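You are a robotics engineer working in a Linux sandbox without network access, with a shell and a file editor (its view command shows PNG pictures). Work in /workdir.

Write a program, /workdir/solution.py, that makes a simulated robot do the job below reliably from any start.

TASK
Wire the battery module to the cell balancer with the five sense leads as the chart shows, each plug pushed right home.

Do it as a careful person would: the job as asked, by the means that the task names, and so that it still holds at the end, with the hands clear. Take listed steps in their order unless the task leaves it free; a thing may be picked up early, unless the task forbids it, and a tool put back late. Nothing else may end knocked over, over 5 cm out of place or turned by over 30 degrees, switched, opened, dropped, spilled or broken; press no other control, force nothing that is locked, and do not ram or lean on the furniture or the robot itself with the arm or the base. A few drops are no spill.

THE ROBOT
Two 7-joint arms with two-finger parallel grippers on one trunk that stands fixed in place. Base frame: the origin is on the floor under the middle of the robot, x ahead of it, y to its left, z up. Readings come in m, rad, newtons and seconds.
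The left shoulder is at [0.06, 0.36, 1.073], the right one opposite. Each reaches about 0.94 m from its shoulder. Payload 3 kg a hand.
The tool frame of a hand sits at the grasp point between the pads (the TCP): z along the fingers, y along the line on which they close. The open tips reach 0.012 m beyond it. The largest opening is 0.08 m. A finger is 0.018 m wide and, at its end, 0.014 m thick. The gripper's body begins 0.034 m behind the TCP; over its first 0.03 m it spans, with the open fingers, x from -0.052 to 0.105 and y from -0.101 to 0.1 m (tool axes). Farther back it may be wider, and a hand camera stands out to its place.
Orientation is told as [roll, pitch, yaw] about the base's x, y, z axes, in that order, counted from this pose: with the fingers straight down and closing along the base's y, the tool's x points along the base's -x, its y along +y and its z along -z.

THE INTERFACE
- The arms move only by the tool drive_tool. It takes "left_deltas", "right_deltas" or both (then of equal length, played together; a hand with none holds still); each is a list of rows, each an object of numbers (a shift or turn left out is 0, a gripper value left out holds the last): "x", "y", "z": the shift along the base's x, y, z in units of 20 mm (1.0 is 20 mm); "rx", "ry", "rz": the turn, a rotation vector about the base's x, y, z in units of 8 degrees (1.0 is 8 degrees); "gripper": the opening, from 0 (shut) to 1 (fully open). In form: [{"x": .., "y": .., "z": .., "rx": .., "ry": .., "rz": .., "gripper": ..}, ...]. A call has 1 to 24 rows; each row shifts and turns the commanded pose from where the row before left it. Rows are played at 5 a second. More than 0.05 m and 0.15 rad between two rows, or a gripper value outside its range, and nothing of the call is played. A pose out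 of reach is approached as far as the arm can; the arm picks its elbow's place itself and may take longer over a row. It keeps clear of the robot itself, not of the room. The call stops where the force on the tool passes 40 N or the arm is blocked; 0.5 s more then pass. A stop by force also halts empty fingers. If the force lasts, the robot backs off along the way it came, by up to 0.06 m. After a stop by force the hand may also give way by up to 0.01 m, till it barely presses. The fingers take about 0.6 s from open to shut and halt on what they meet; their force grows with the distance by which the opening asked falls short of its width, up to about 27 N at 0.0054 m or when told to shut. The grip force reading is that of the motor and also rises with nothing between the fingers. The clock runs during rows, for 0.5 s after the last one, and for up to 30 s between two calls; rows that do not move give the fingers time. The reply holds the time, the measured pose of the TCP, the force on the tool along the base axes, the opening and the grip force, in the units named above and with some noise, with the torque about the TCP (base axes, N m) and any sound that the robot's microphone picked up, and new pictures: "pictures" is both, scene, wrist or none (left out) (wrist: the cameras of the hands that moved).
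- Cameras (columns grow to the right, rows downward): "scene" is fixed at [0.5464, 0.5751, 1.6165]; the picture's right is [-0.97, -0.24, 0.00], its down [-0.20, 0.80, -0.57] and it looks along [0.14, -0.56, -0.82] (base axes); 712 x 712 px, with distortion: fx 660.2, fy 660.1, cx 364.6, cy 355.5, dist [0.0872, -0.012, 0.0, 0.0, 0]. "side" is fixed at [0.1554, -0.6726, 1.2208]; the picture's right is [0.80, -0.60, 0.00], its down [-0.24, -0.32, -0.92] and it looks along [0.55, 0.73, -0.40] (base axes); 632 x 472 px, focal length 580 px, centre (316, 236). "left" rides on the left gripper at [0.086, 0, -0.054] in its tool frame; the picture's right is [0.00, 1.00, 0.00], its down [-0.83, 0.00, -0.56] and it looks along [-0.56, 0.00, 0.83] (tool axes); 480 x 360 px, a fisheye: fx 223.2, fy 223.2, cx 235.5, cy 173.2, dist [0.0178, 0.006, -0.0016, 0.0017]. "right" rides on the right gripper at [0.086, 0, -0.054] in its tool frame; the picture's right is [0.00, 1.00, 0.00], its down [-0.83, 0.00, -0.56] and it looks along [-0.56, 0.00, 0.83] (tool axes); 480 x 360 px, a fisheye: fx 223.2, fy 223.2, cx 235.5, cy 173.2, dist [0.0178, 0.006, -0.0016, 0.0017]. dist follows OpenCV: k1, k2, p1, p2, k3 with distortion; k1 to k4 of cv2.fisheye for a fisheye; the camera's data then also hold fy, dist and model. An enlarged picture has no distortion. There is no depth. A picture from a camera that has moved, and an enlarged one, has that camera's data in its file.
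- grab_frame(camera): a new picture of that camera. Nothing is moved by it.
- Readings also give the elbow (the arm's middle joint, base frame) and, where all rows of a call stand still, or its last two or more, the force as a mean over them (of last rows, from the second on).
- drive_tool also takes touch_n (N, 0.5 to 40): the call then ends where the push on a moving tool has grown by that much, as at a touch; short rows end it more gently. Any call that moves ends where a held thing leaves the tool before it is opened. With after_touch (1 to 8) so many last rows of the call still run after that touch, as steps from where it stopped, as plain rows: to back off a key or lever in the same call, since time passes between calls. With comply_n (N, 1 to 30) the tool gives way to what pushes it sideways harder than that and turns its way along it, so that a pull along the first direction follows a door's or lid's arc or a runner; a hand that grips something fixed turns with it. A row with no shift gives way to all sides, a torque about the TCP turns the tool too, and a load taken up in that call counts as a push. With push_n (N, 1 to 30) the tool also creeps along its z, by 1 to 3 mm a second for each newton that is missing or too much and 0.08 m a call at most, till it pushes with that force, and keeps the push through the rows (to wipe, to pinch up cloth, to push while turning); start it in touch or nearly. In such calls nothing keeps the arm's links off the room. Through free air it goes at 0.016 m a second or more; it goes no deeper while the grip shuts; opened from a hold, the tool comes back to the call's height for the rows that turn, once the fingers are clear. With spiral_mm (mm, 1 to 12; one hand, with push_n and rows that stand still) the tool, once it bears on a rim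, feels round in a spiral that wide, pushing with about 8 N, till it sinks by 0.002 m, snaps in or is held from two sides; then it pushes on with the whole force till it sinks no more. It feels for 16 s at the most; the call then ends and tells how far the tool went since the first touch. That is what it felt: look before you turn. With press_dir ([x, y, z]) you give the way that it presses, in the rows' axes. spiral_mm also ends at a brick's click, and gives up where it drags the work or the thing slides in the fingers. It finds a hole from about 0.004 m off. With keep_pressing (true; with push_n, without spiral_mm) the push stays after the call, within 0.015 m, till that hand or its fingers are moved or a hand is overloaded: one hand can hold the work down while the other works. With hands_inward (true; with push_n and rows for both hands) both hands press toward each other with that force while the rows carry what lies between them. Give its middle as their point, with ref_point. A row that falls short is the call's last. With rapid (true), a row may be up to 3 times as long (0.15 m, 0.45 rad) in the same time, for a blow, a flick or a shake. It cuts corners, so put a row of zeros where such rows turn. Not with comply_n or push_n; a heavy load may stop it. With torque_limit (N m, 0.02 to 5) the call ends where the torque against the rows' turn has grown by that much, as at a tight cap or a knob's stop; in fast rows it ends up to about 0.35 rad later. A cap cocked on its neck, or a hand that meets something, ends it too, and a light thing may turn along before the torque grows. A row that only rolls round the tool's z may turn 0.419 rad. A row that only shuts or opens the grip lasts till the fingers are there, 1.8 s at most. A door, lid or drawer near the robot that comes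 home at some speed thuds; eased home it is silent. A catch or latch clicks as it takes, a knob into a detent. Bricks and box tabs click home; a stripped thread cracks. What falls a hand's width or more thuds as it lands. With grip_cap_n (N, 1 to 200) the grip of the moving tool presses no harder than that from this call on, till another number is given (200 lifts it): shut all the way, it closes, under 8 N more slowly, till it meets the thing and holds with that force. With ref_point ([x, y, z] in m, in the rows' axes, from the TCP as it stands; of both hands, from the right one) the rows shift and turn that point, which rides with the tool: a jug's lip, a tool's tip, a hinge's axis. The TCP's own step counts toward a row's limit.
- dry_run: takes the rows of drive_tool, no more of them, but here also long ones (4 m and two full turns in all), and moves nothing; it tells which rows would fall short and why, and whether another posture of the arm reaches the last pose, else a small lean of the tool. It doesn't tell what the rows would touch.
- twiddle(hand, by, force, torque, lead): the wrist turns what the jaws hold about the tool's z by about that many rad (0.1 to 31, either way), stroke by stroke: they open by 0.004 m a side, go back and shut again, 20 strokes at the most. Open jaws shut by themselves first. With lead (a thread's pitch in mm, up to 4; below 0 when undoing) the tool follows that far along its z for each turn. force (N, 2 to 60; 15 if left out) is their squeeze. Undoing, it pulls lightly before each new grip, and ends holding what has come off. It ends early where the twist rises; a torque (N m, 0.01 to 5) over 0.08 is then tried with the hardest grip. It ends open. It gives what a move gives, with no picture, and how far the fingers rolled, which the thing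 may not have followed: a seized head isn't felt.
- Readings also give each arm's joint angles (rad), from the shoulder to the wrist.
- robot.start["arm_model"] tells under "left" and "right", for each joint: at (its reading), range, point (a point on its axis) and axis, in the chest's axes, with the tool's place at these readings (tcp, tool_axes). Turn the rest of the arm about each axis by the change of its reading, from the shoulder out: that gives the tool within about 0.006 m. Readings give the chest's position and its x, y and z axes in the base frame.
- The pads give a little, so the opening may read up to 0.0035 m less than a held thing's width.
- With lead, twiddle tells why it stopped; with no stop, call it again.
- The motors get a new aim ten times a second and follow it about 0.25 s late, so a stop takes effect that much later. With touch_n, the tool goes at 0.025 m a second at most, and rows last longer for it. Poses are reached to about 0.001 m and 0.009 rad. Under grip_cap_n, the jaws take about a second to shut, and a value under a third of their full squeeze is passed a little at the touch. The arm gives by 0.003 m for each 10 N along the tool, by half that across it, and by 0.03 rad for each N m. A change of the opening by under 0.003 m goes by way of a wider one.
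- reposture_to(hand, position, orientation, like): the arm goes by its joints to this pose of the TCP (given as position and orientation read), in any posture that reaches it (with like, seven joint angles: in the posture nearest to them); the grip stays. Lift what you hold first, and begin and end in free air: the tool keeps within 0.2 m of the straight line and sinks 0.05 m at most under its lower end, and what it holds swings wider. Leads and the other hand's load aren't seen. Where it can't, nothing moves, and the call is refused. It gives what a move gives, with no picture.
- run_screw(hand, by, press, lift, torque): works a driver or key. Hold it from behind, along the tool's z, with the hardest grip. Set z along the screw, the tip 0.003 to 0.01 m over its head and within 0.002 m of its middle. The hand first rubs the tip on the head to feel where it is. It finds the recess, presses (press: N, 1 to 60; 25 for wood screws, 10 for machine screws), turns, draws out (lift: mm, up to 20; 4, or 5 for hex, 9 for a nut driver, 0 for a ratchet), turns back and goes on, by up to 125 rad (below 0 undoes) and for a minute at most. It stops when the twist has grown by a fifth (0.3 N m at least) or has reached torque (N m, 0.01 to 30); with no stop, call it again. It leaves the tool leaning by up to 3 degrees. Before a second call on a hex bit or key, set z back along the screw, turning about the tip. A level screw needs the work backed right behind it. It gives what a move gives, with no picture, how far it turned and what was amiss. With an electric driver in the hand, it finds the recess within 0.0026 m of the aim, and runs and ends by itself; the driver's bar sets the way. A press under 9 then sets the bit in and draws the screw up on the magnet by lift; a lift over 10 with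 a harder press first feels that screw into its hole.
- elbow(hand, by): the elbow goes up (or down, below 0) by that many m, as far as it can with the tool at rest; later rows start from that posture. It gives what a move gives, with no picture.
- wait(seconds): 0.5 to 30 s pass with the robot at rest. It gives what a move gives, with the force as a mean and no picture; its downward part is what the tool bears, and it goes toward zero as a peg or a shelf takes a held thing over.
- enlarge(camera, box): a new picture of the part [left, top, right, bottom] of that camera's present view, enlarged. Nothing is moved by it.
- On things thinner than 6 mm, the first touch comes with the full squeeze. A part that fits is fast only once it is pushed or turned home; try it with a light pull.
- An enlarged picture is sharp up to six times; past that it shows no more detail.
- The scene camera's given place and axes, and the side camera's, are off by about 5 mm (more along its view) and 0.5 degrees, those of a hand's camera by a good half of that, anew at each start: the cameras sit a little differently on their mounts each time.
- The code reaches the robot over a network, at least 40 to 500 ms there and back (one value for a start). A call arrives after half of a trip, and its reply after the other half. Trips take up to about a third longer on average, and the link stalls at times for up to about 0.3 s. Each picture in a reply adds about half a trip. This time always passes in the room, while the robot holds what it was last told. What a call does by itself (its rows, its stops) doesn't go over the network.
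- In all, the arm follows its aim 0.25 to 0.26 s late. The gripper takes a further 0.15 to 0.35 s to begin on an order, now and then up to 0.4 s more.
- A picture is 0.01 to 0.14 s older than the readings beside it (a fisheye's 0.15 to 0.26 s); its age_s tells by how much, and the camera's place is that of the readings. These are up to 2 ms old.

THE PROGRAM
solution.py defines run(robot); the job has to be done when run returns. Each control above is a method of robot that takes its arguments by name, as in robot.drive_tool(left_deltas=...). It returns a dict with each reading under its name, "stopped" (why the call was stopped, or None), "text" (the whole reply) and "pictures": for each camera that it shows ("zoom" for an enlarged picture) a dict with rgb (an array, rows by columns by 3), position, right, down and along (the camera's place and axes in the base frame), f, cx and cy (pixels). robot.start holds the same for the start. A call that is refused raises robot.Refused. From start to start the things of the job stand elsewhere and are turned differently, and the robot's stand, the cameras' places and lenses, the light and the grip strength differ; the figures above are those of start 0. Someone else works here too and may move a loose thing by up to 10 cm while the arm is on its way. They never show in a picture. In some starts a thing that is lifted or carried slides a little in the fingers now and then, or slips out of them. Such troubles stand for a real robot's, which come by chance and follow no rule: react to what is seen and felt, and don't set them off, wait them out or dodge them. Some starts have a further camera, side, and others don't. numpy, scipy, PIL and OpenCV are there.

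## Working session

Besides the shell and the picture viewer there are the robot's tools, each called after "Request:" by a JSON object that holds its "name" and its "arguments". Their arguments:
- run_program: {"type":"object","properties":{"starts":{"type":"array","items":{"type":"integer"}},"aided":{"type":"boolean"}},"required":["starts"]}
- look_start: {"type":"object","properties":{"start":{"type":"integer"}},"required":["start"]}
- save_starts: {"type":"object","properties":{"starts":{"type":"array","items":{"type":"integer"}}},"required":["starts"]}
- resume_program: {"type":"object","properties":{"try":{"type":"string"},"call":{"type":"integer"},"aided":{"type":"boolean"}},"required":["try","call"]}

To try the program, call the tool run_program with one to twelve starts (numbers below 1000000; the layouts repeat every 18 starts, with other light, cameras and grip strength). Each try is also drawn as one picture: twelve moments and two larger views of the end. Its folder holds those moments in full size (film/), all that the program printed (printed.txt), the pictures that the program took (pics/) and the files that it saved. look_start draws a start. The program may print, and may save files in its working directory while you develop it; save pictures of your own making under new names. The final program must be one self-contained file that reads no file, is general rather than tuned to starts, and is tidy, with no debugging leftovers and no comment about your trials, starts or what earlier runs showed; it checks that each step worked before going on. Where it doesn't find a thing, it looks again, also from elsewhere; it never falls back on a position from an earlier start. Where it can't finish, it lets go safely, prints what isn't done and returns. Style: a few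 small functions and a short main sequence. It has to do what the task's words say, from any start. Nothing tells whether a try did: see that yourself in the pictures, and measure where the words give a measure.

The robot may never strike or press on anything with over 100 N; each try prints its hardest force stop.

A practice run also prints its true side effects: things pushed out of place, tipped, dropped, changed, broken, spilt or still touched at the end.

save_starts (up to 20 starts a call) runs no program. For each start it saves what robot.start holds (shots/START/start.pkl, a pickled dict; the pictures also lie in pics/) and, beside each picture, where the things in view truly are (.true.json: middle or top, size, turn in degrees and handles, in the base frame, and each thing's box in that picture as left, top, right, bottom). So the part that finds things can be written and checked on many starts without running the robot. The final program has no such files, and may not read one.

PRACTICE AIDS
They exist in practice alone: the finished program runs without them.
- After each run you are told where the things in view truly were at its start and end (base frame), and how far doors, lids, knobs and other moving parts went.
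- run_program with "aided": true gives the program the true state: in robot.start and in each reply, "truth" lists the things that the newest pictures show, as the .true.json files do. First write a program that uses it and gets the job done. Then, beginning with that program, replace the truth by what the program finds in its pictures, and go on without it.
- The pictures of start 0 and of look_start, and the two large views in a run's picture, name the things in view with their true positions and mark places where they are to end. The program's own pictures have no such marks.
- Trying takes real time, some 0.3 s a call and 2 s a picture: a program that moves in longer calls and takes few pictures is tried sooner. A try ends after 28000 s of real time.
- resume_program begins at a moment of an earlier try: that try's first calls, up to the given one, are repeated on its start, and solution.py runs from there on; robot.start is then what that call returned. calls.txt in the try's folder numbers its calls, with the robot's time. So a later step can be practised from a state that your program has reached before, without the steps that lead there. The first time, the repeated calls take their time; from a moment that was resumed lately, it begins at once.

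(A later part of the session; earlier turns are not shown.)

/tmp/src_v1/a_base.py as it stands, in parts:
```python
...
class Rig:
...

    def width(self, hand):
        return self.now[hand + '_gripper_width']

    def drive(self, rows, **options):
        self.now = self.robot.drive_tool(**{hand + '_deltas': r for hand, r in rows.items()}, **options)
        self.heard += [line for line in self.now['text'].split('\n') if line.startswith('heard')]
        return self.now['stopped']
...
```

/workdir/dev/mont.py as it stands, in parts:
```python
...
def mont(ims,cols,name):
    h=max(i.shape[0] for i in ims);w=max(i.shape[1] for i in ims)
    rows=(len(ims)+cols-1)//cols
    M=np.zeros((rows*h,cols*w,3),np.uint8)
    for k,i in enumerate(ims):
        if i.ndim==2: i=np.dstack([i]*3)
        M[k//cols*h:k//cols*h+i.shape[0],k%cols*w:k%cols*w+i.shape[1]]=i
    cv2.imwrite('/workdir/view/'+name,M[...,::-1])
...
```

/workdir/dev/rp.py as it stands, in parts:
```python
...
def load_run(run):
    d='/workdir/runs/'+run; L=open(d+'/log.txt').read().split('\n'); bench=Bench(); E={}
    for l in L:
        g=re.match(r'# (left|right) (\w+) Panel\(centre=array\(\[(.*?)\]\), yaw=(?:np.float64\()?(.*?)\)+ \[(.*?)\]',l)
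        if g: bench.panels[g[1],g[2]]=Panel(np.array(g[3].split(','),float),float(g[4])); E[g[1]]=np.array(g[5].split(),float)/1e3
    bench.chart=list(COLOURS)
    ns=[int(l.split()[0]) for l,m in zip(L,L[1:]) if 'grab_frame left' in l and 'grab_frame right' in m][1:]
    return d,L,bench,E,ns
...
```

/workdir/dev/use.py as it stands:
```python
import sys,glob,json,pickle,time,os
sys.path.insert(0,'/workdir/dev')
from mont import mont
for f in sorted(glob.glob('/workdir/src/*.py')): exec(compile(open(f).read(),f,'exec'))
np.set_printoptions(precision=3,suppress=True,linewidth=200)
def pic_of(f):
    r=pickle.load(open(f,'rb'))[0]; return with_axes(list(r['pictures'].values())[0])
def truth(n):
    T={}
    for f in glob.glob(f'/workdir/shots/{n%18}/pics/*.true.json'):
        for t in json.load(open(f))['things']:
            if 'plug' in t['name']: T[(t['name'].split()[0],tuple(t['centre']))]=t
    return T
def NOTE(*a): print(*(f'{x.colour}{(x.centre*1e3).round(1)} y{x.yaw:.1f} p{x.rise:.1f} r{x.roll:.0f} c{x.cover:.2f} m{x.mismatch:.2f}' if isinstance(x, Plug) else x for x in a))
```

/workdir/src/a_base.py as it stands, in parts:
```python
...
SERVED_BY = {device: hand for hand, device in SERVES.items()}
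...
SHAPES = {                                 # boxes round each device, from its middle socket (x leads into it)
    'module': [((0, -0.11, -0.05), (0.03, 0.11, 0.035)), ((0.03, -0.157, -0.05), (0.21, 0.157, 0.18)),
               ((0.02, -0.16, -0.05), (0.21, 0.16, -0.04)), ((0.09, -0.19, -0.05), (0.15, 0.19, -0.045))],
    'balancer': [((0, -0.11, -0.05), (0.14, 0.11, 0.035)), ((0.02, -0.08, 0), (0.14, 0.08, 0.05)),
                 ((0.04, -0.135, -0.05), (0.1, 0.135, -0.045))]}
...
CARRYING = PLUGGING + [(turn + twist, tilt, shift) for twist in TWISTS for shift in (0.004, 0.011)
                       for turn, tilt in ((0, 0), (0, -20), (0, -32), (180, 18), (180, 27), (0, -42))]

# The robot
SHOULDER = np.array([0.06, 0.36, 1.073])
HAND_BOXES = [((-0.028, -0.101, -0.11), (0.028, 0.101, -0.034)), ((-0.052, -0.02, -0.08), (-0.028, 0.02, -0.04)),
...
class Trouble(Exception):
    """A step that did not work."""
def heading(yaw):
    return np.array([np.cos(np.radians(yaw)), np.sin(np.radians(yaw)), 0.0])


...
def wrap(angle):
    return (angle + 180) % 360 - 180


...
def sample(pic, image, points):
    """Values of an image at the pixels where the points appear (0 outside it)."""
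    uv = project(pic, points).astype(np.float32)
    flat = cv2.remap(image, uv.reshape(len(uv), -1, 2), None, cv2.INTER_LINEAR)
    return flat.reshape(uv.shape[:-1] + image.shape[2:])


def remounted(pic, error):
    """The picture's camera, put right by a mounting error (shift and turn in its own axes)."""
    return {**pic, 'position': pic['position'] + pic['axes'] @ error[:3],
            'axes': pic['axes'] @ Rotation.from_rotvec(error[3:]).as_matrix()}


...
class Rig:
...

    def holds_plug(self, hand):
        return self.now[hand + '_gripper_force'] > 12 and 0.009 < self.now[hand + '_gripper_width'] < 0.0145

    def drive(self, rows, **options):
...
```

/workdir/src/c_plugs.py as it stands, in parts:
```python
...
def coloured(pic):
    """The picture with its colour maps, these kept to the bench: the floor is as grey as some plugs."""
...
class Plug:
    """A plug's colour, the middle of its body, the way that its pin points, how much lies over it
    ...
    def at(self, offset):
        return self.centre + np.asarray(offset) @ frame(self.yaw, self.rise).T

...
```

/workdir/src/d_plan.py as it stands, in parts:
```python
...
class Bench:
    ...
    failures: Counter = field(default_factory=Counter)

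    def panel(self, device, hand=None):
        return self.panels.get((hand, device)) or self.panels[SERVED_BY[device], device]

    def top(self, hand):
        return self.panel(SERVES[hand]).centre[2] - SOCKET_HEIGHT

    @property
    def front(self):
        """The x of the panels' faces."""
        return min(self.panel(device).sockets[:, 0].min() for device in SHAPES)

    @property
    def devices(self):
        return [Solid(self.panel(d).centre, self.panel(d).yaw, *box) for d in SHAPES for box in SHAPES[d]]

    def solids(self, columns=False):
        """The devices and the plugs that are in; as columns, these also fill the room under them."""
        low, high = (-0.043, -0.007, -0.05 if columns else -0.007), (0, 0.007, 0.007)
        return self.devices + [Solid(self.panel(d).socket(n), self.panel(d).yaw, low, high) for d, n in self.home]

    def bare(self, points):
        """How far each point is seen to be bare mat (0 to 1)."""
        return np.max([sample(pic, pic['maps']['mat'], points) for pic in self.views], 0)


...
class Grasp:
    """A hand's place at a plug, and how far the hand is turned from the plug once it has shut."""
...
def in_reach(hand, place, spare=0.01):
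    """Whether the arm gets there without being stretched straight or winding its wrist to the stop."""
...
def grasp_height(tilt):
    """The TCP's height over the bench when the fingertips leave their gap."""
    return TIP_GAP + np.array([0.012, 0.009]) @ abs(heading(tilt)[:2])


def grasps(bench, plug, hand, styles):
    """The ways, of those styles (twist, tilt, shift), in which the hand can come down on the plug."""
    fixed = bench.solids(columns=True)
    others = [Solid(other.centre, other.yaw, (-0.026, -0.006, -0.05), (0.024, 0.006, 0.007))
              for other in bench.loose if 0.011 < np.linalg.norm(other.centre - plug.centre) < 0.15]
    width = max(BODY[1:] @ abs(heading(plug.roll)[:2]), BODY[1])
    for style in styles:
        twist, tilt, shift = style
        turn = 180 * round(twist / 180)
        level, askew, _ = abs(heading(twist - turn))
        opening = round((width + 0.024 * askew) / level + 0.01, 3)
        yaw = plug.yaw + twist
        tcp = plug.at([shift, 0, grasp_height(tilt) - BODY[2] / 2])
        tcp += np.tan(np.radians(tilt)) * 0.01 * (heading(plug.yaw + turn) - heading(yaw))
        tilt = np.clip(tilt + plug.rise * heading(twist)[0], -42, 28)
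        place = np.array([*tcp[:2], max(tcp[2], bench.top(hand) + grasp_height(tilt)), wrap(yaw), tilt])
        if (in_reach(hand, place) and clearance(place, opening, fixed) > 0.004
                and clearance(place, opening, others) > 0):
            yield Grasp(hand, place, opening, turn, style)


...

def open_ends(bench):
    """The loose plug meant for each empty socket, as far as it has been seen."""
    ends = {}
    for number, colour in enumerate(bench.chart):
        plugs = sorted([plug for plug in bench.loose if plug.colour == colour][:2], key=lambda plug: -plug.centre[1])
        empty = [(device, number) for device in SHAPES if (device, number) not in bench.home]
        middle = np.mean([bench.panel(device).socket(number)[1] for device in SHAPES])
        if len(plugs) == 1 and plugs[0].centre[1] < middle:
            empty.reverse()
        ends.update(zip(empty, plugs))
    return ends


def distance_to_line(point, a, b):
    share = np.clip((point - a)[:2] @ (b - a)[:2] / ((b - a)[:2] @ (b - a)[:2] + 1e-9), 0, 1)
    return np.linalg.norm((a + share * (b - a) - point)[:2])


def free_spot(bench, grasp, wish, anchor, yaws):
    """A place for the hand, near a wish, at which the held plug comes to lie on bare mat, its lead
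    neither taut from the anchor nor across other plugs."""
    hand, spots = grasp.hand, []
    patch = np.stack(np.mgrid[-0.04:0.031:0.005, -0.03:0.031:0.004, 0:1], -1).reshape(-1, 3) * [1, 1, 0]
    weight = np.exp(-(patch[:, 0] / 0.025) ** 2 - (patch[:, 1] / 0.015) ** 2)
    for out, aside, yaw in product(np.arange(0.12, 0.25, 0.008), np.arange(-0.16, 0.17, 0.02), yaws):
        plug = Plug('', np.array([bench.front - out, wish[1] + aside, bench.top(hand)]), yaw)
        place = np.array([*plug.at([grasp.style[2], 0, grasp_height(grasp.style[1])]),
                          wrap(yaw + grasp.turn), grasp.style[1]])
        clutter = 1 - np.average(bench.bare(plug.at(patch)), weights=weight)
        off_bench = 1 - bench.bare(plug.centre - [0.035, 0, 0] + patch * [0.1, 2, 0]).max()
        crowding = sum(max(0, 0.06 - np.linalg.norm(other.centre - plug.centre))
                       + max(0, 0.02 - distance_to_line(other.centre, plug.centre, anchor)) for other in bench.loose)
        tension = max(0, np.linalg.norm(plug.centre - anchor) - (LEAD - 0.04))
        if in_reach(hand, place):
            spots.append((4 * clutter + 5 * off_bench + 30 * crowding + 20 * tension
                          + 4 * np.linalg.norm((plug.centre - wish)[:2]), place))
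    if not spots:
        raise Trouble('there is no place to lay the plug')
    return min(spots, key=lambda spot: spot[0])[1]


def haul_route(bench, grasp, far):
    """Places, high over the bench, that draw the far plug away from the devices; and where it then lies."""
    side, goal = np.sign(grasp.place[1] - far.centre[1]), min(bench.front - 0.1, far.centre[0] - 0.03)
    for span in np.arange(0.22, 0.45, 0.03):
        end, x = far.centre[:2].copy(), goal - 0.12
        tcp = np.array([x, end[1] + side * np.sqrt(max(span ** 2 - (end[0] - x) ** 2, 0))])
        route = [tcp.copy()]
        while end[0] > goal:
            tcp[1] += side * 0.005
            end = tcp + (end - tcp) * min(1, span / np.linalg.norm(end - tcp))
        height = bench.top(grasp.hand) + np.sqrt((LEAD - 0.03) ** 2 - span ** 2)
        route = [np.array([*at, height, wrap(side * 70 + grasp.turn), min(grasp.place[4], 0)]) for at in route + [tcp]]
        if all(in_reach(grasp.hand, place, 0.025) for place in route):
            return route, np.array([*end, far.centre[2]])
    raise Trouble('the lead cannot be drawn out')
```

View /workdir/view/b.png

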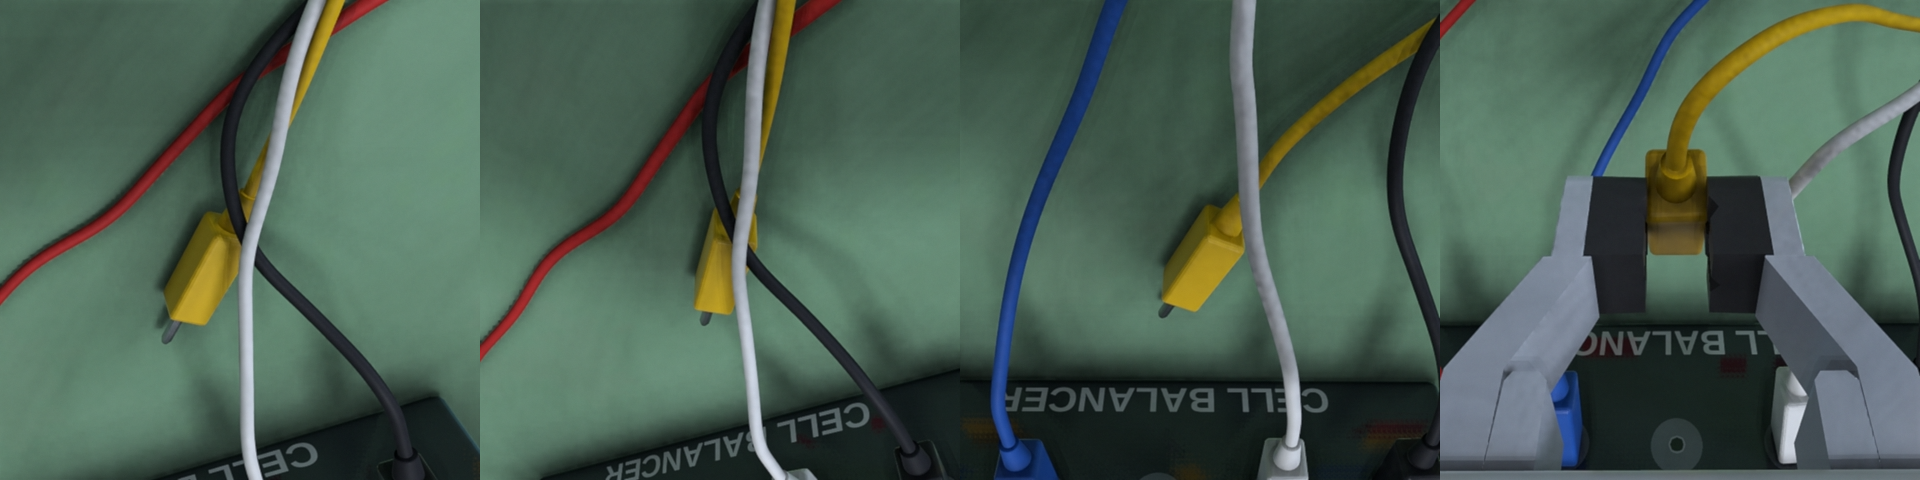

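View /workdir/view/a.png

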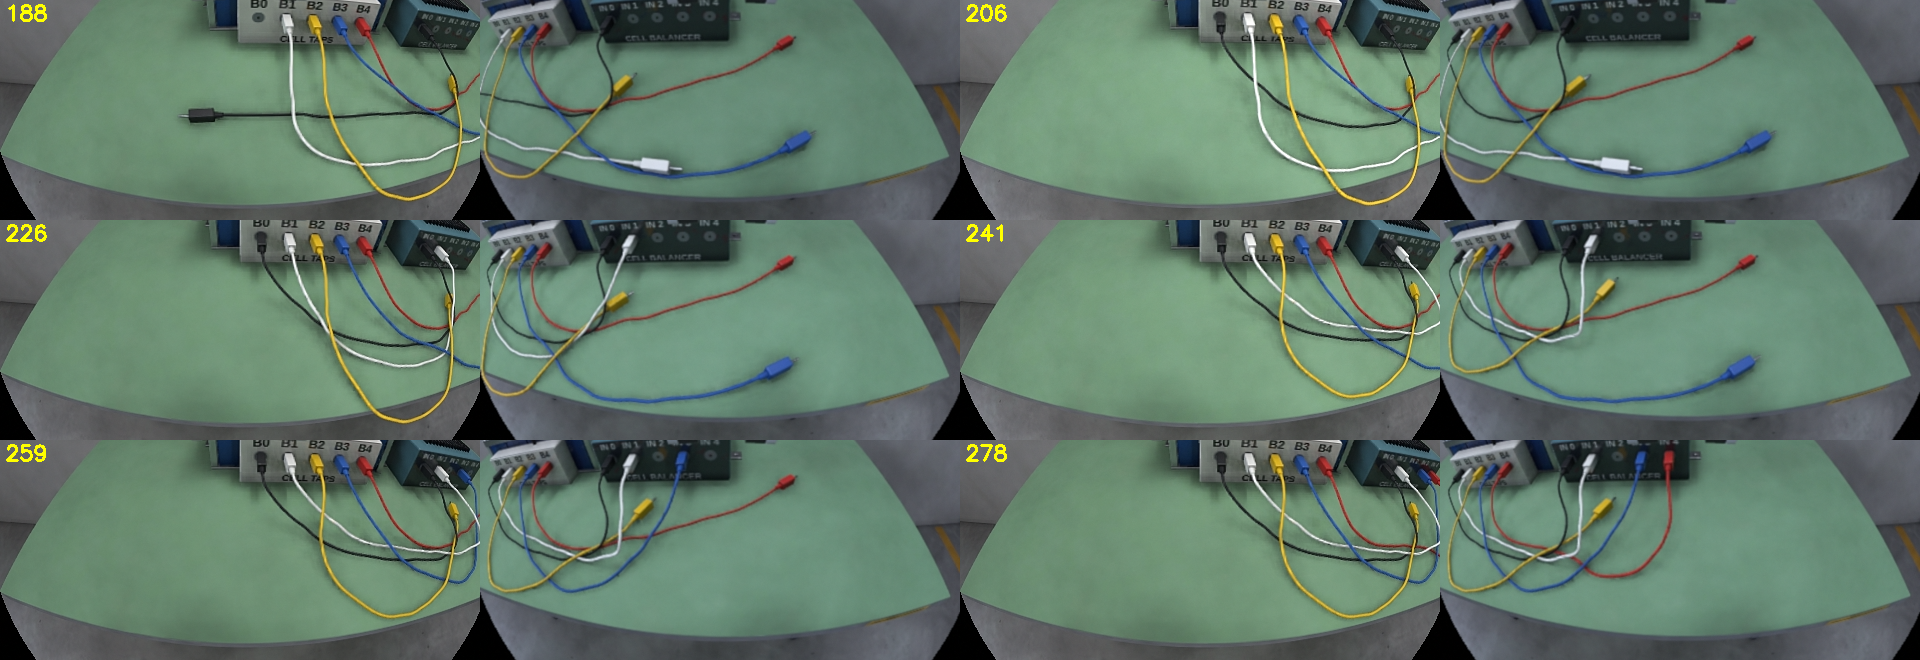

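```bash
cd /workdir && cat dev/t6.py && python3 - <<'E'
s=open('src/a_base.py').read()
s=s.replace("""                       for turn, tilt in ((0, 0), (0, -20), (0, -32), (180, 18), (180, 27), (0, -42))]
""","""                       for turn, tilt in ((0, 0), (0, -20), (0, -32), (180, 18), (180, 27), (0, -42))]
CARRYING += [(turn + twist, tilt, shift) for tilt in (18, 26) for twist in (52, -52, 62, -62)    # by two corners
             for turn, shift in ((0, -0.004), (180, 0.004))]
""")
s=s.replace("""    def holds_plug(self, hand):
        return self.now[hand + '_gripper_force'] > 12 and 0.009 < self.now[hand + '_gripper_width'] < 0.0145
""","""    def width(self, hand):
        return self.now[hand + '_gripper_width']

    def holds_plug(self, hand, widest=0.0145):
        return self.now[hand + '_gripper_force'] > 12 and 0.009 < self.width(hand) < widest
""")
open('src/a_base.py','w').write(s)

s=open('src/d_plan.py').read()
s=s.replace('''    def bare(self, points):
        """How far each point is seen to be bare mat (0 to 1)."""
        return np.max([sample(pic, pic['maps']['mat'], points) for pic in self.views], 0)
''','''    def shows(self, name, points):
        """How far each point on the bench was seen to have a lead's colour, or to be bare mat (0 to 1)."""
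        return np.max([sample(pic, pic['maps'][name], points) for pic in self.views], 0)
''')
s=s.replace("""        opening = round((width + 0.024 * askew) / level + 0.01, 3)
""","""        cornerwise = askew > 0.6
        opening = round(min((width + 0.024 * askew) / level + 0.01, 0.05), 3)
""")
s=s.replace("""        tilt = np.clip(tilt + plug.rise * heading(twist)[0], -42, 28)
        place = np.array([*tcp[:2], max(tcp[2], bench.top(hand) + grasp_height(tilt)), wrap(yaw), tilt])
""","""        tilt = np.clip(tilt + np.clip(plug.rise, -10, 10) * heading(twist)[0], -42, 28)
        height = max(tcp[2] - 0.003, bench.top(hand) + grasp_height(tilt)) - 0.002 * cornerwise
        place = np.array([*tcp[:2], height, wrap(yaw), tilt])
""")
s=s.replace("yield Grasp(hand, place, opening, turn, style)","yield Grasp(hand, place, opening, twist if cornerwise else turn, style)")
a=s.index("def open_ends"); b=s.index("def distance_to_line")
s=s[:a]+'''def open_ends(bench):
    """The loose plug meant for each empty socket, as far as it has been seen."""
    ends = {}
    for number, colour in enumerate(bench.chart):
        empty = [(device, number) for device in SHAPES if (device, number) not in bench.home]
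        plugs = sorted((plug for plug in bench.loose if plug.colour == colour), key=lambda plug: plug.mismatch)
        plugs = sorted(plugs[:len(empty)], key=lambda plug: -plug.centre[1])
        if len(plugs) == 1 and plugs[0].centre[1] < bench.middle:
            empty.reverse()
        ends.update(zip(empty, plugs))
    return ends


'''+s[b:]
s=s.replace('''    @property
    def devices(self):''','''    @property
    def middle(self):
        """The y halfway between the devices."""
        return np.mean([self.panel(device).centre[1] for device in SHAPES])

    @property
    def devices(self):''')
a=s.index("def free_spot"); b=s.index("def haul_route")
s=s[:a]+'''def free_spot(bench, grasp, wish, anchor, span):
    """A place for the hand, near a wish, at which the held plug comes to lie on bare mat, well inside the
    bench's edge and about a span from the anchor, its lead straight and not across other plugs."""
    hand, spots = grasp.hand, []
    patch = np.stack(np.mgrid[-0.04:0.031:0.005, -0.03:0.031:0.004, 0:1], -1).reshape(-1, 3) * [1, 1, 0]
    weight = np.exp(-(patch[:, 0] / 0.025) ** 2 - (patch[:, 1] / 0.015) ** 2)
    for out, aside, turn in product(np.arange(0.124, 0.21, 0.008), np.arange(-0.2, 0.21, 0.02), (0, 20)):
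        centre = np.array([bench.front - out, wish + aside, bench.top(hand)])
        chord = np.degrees(np.arctan2(*(centre - anchor)[1::-1]))
        plug = Plug('', centre, np.sign(chord) * (min(abs(chord), 95) - turn))
        place = np.array([*plug.at([grasp.style[2], 0, grasp_height(grasp.style[1])]),
                          wrap(plug.yaw + grasp.turn), grasp.style[1]])
        clutter = 1 - np.average(bench.shows('mat', plug.at(patch)), weights=weight)
        off_bench = 1 - bench.shows('mat', centre - [0.05, 0, 0] + patch * [0.1, 2, 0]).max()
        crowding = sum(max(0, 0.06 - np.linalg.norm(other.centre - centre))
                       + max(0, 0.02 - distance_to_line(other.centre, centre, anchor)) for other in bench.loose)
        slack = span - np.linalg.norm(centre - anchor)
        if in_reach(hand, place):
            spots.append((3 * clutter + 2 * off_bench + 30 * crowding + max(15 * slack, -8 * slack)
                          + abs(aside) + turn / 100, place))
    if not spots:
        raise Trouble('there is no place to lay the plug')
    return min(spots, key=lambda spot: spot[0])[1]


'''+s[b:]
open('src/d_plan.py','w').write(s)
E
cd dev && python3 t6.py
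```

```text
from use import *
NOTE=print
YM=pickle.load(open('ym.pkl','rb'))
for n in range(18):
    ym=YM[n]; b=Bench(chart=list(COLOURS))
    b.panels={('left','module'):Panel(np.array([.773,ym,.79]),0),('right','balancer'):Panel(np.array([.773,ym-.3,.79]),0)}
    if not in_reach('right', socket_place(b.panel('balancer'), 0, 0), 0.03): b.panels['left','balancer']=b.panel('balancer')
    for (c,p),t in truth(n).items():
        L=p[1]>ym-0.1; yaw=wrap(t['yaw']-90) if L else wrap(t['yaw']+90)
        b.loose.append(Plug(c,np.array(p)-0.002*heading(yaw),yaw))
    t0=time.time(); e=open_ends(b); out=[]
    for s,p in e.items():
        g=direct_grasp(b,p,*s)
        if not g:
            g=any_grasp(b,p); out.append(f'{s[0][0]}{s[1]}:{(g.hand[0],*g.style) if g else None}')
        elif g.hand!=SERVED_BY[s[0]]: out.append(f'{s[0][0]}{s[1]} by {g.hand}')
    print(n,round(ym,3),len(b.panels),*out,round(time.time()-t0,1))Traceback (most recent call last):
  File "/workdir/dev/t6.py", line 13, in <module>
    g=direct_grasp(b,p,*s)
TypeError: direct_grasp() takes 3 positional arguments but 4 were given
```

```bash
cd /workdir/dev && sed -i "s/direct_grasp(b,p,\*s)/direct_grasp(b,p,s)/; s/out.append(f'{s\[0\]\[0\]}{s\[1\]}:/out.append(f'{s[0][0]}{s[1]}[{773-p.centre[0]*1e3:.0f}]:/" t6.py && python3 t6.py | tr -d "'"
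```

```text
0 0.175 2 b0[52]:None m2[42]:(l, 0, -42, 0.004) b2[53]:(r, -28, -42, 0.011) m4[80]:(l, 28, -42, 0.011) 0.3
1 0.375 3 m0[2]:(l, 0, -20, 0.011) b0 by left b1 by left m2[56]:(l, 15, -42, 0.011) b2[-3]:(r, 0, -32, 0.004) m4[65]:(l, 242, 18, 0.004) 0.2
2 0.375 3 b0 by left b1 by left m2[3]:(l, 0, -20, 0.004) b2[61]:(l, 118, 18, 0.004) m4[65]:(l, 28, -32, 0.004) 0.2
3 0.275 2 m0[89]:(l, 0, 0, 0.004) m2[33]:None b2[4]:(r, 0, -32, 0.004) m4[83]:(l, -52, 18, -0.004) 0.3
4 0.275 2 b0[26]:None m2[47]:(l, 0, -20, 0.004) b2[51]:(r, 118, 18, 0.004) m3[27]:None m4[74]:(l, 232, 18, 0.004) 0.5
5 0.225 2 b0[29]:None m2[33]:(l, 0, 0, 0.004) b2[48]:(r, 62, 26, -0.004) m4[93]:(l, 15, -42, 0.004) 0.3
6 0.325 3 m0[33]:None b0[51]:(r, 0, 18.0, -0.005) m2[64]:(l, 0, -20, 0.004) b2[60]:(r, 128, 18, 0.004) m4[78]:(l, -52, 18, -0.004) 0.4
7 0.375 3 b0 by left b1 by left m2[-3]:None b2[59]:(l, -28, -32, 0.004) m4[76]:(l, 232, 18, 0.004) 0.2
8 0.375 3 m0[19]:(l, 0, 0, 0.004) b0 by left b1 by left m2[-4]:None b2[46]:(r, -28, -42, 0.004) m4[76]:(l, 15, -20, 0.004) b4[85]:(r, 0, -20, 0.004) 0.2
9 0.275 2 m2[64]:(l, 0, 0, 0.004) b2[51]:None m4[96]:(l, 15, -42, 0.004) 0.2
10 0.275 2 m2[32]:(l, 0, -20, 0.004) b2[47]:(r, 118, 18, 0.004) m4[23]:None 0.2
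11 0.275 2 m2[35]:(l, 242, 26, 0.004) b2[16]:(r, 0, -32, 0.004) m4[79]:(l, 0, -42, 0.011) 0.1
12 0.325 3 b0 by left b2[32]:None b4[37]:(r, 0, 0, 0.004) 0.1
13 0.275 2 m2[2]:(l, 0, 0, 0.004) b2[23]:None m3[39]:None m4[19]:(l, 15, -42, 0.011) b4[60]:(r, 0, -42, 0.011) 0.3
14 0.225 2 m0[11]:(l, 15, -42, 0.004) m2[72]:(l, 0, -20, 0.004) b2[28]:None m4[86]:(l, 28, -42, 0.011) 0.2
15 0.275 2 m0[-9]:(l, 0, 0, 0.004) b0[32]:None m2[47]:(l, 28, -42, 0.011) b2[54]:(r, 0, -20, 0.004) m4[75]:(l, 242, 18, 0.004) 0.3
16 0.175 2 b2[58]:(r, 118, 18, 0.004) m4[64]:(l, 28, -32, 0.004) 0.2
17 0.375 3 b0 by left b1 by left m2[67]:(l, 0, -20, 0.004) b2[51]:(l, 128, 18, 0.004) m3[104]:(l, 232, 18, 0.004) m4[124]:(l, 208, 18, 0.011) b4[2]:(r, 0, -20, 0.004) 0.3
```

```bash
cd /workdir && cat > dev/t20.py <<'E'
from rp import *
ims=[]
for run in sys.argv[1:]:
    d,L,bench,E,ns=load_run(run); done=set()
    for i,l in enumerate(L):
        if l.startswith('# gaps') and l.split()[2] not in done:
            dev=l.split()[2]; done.add(dev); j=i
            while ' enlarge ' not in L[j]: j-=1
            if '14.0' not in l: continue
            pic=coloured(remounted(pic_of(f'{d}/p{int(L[j].split()[0]):03d}.pkl'),E[SERVED_BY[dev]]))
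            print(run,l); print(*[x for x in L[j+1:i]],sep='\n')
            m=np.dstack([pic['maps']['black'],pic['maps']['blue'],pic['bench']*.4+.3*pic['maps']['mat']])
            ims+=[pic['rgb'],(m*255).astype(np.uint8)]
mont(ims,6,'a.png')
E
cd dev; python3 t20.py 013_start58 013_start67 013_start71
```

```text
013_start58 # gaps module {0: -0.4, 1: 0.6, 2: 0.7, 3: 14.0, 4: 0.5}
# fit black[758.2 355.  790.3] y0.1 p-0.0 r-68 c0.00 [0.12 0.12 0.12]
# fit white[757.4 316.  790.3] y0.2 p0.0 r2 c0.00 [0.16 0.18 0.16]
# fit yellow[757.4 275.3 790.3] y0.2 p-0.0 r-4 c0.00 [0.13 0.17 0.16]
# fit blue[757.5 235.2 790.3] y0.6 p0.1 r-16 c0.00 [0.33 0.34 0.34]
# fit red[757.8 195.2 790.3] y0.3 p0.0 r86 c0.00 [0.16 0.15 0.15]
013_start67 # gaps balancer {0: 14.0, 1: 0.3, 2: 0.3, 3: 0.0, 4: -0.0}
# fit black[758.4  56.1 789.7] y0.4 p0.0 r-1 c0.36 [0.31 0.34 0.34]
# fit white[758.1  16.4 789.7] y0.3 p-0.0 r5 c0.00 [0.13 0.17 0.14]
# fit yellow[758.3 -23.6 789.7] y0.2 p-0.0 r15 c0.00 [0.14 0.14 0.14]
# fit blue[758.8 -63.9 789.7] y0.3 p0.0 r83 c0.00 [0.13 0.13 0.13]
# fit red[ 759.1 -103.6  789.7] y0.2 p0.0 r-78 c0.00 [0.12 0.12 0.12]
013_start71 # gaps balancer {0: 14.0, 1: 1.7, 2: 0.6, 3: -0.1, 4: -0.3}
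# fit black[756.9 154.4 789.2] y-0.1 p0.0 r-2 c0.38 [0.31 0.33 0.33]
# fit white[754.9 114.9 789.2] y-0.3 p0.0 r1 c0.00 [0.14 0.17 0.19]
# fit yellow[755.8  75.3 789.2] y-0.4 p0.1 r7 c0.00 [0.14 0.16 0.14]
# fit blue[756.4  34.7 789.2] y-0.2 p-0.1 r5 c0.00 [0.13 0.13 0.14]
# fit red[756.5  -5.3 789.2] y-0.2 p-0.0 r-3 c0.00 [0.11 0.11 0.12]
```

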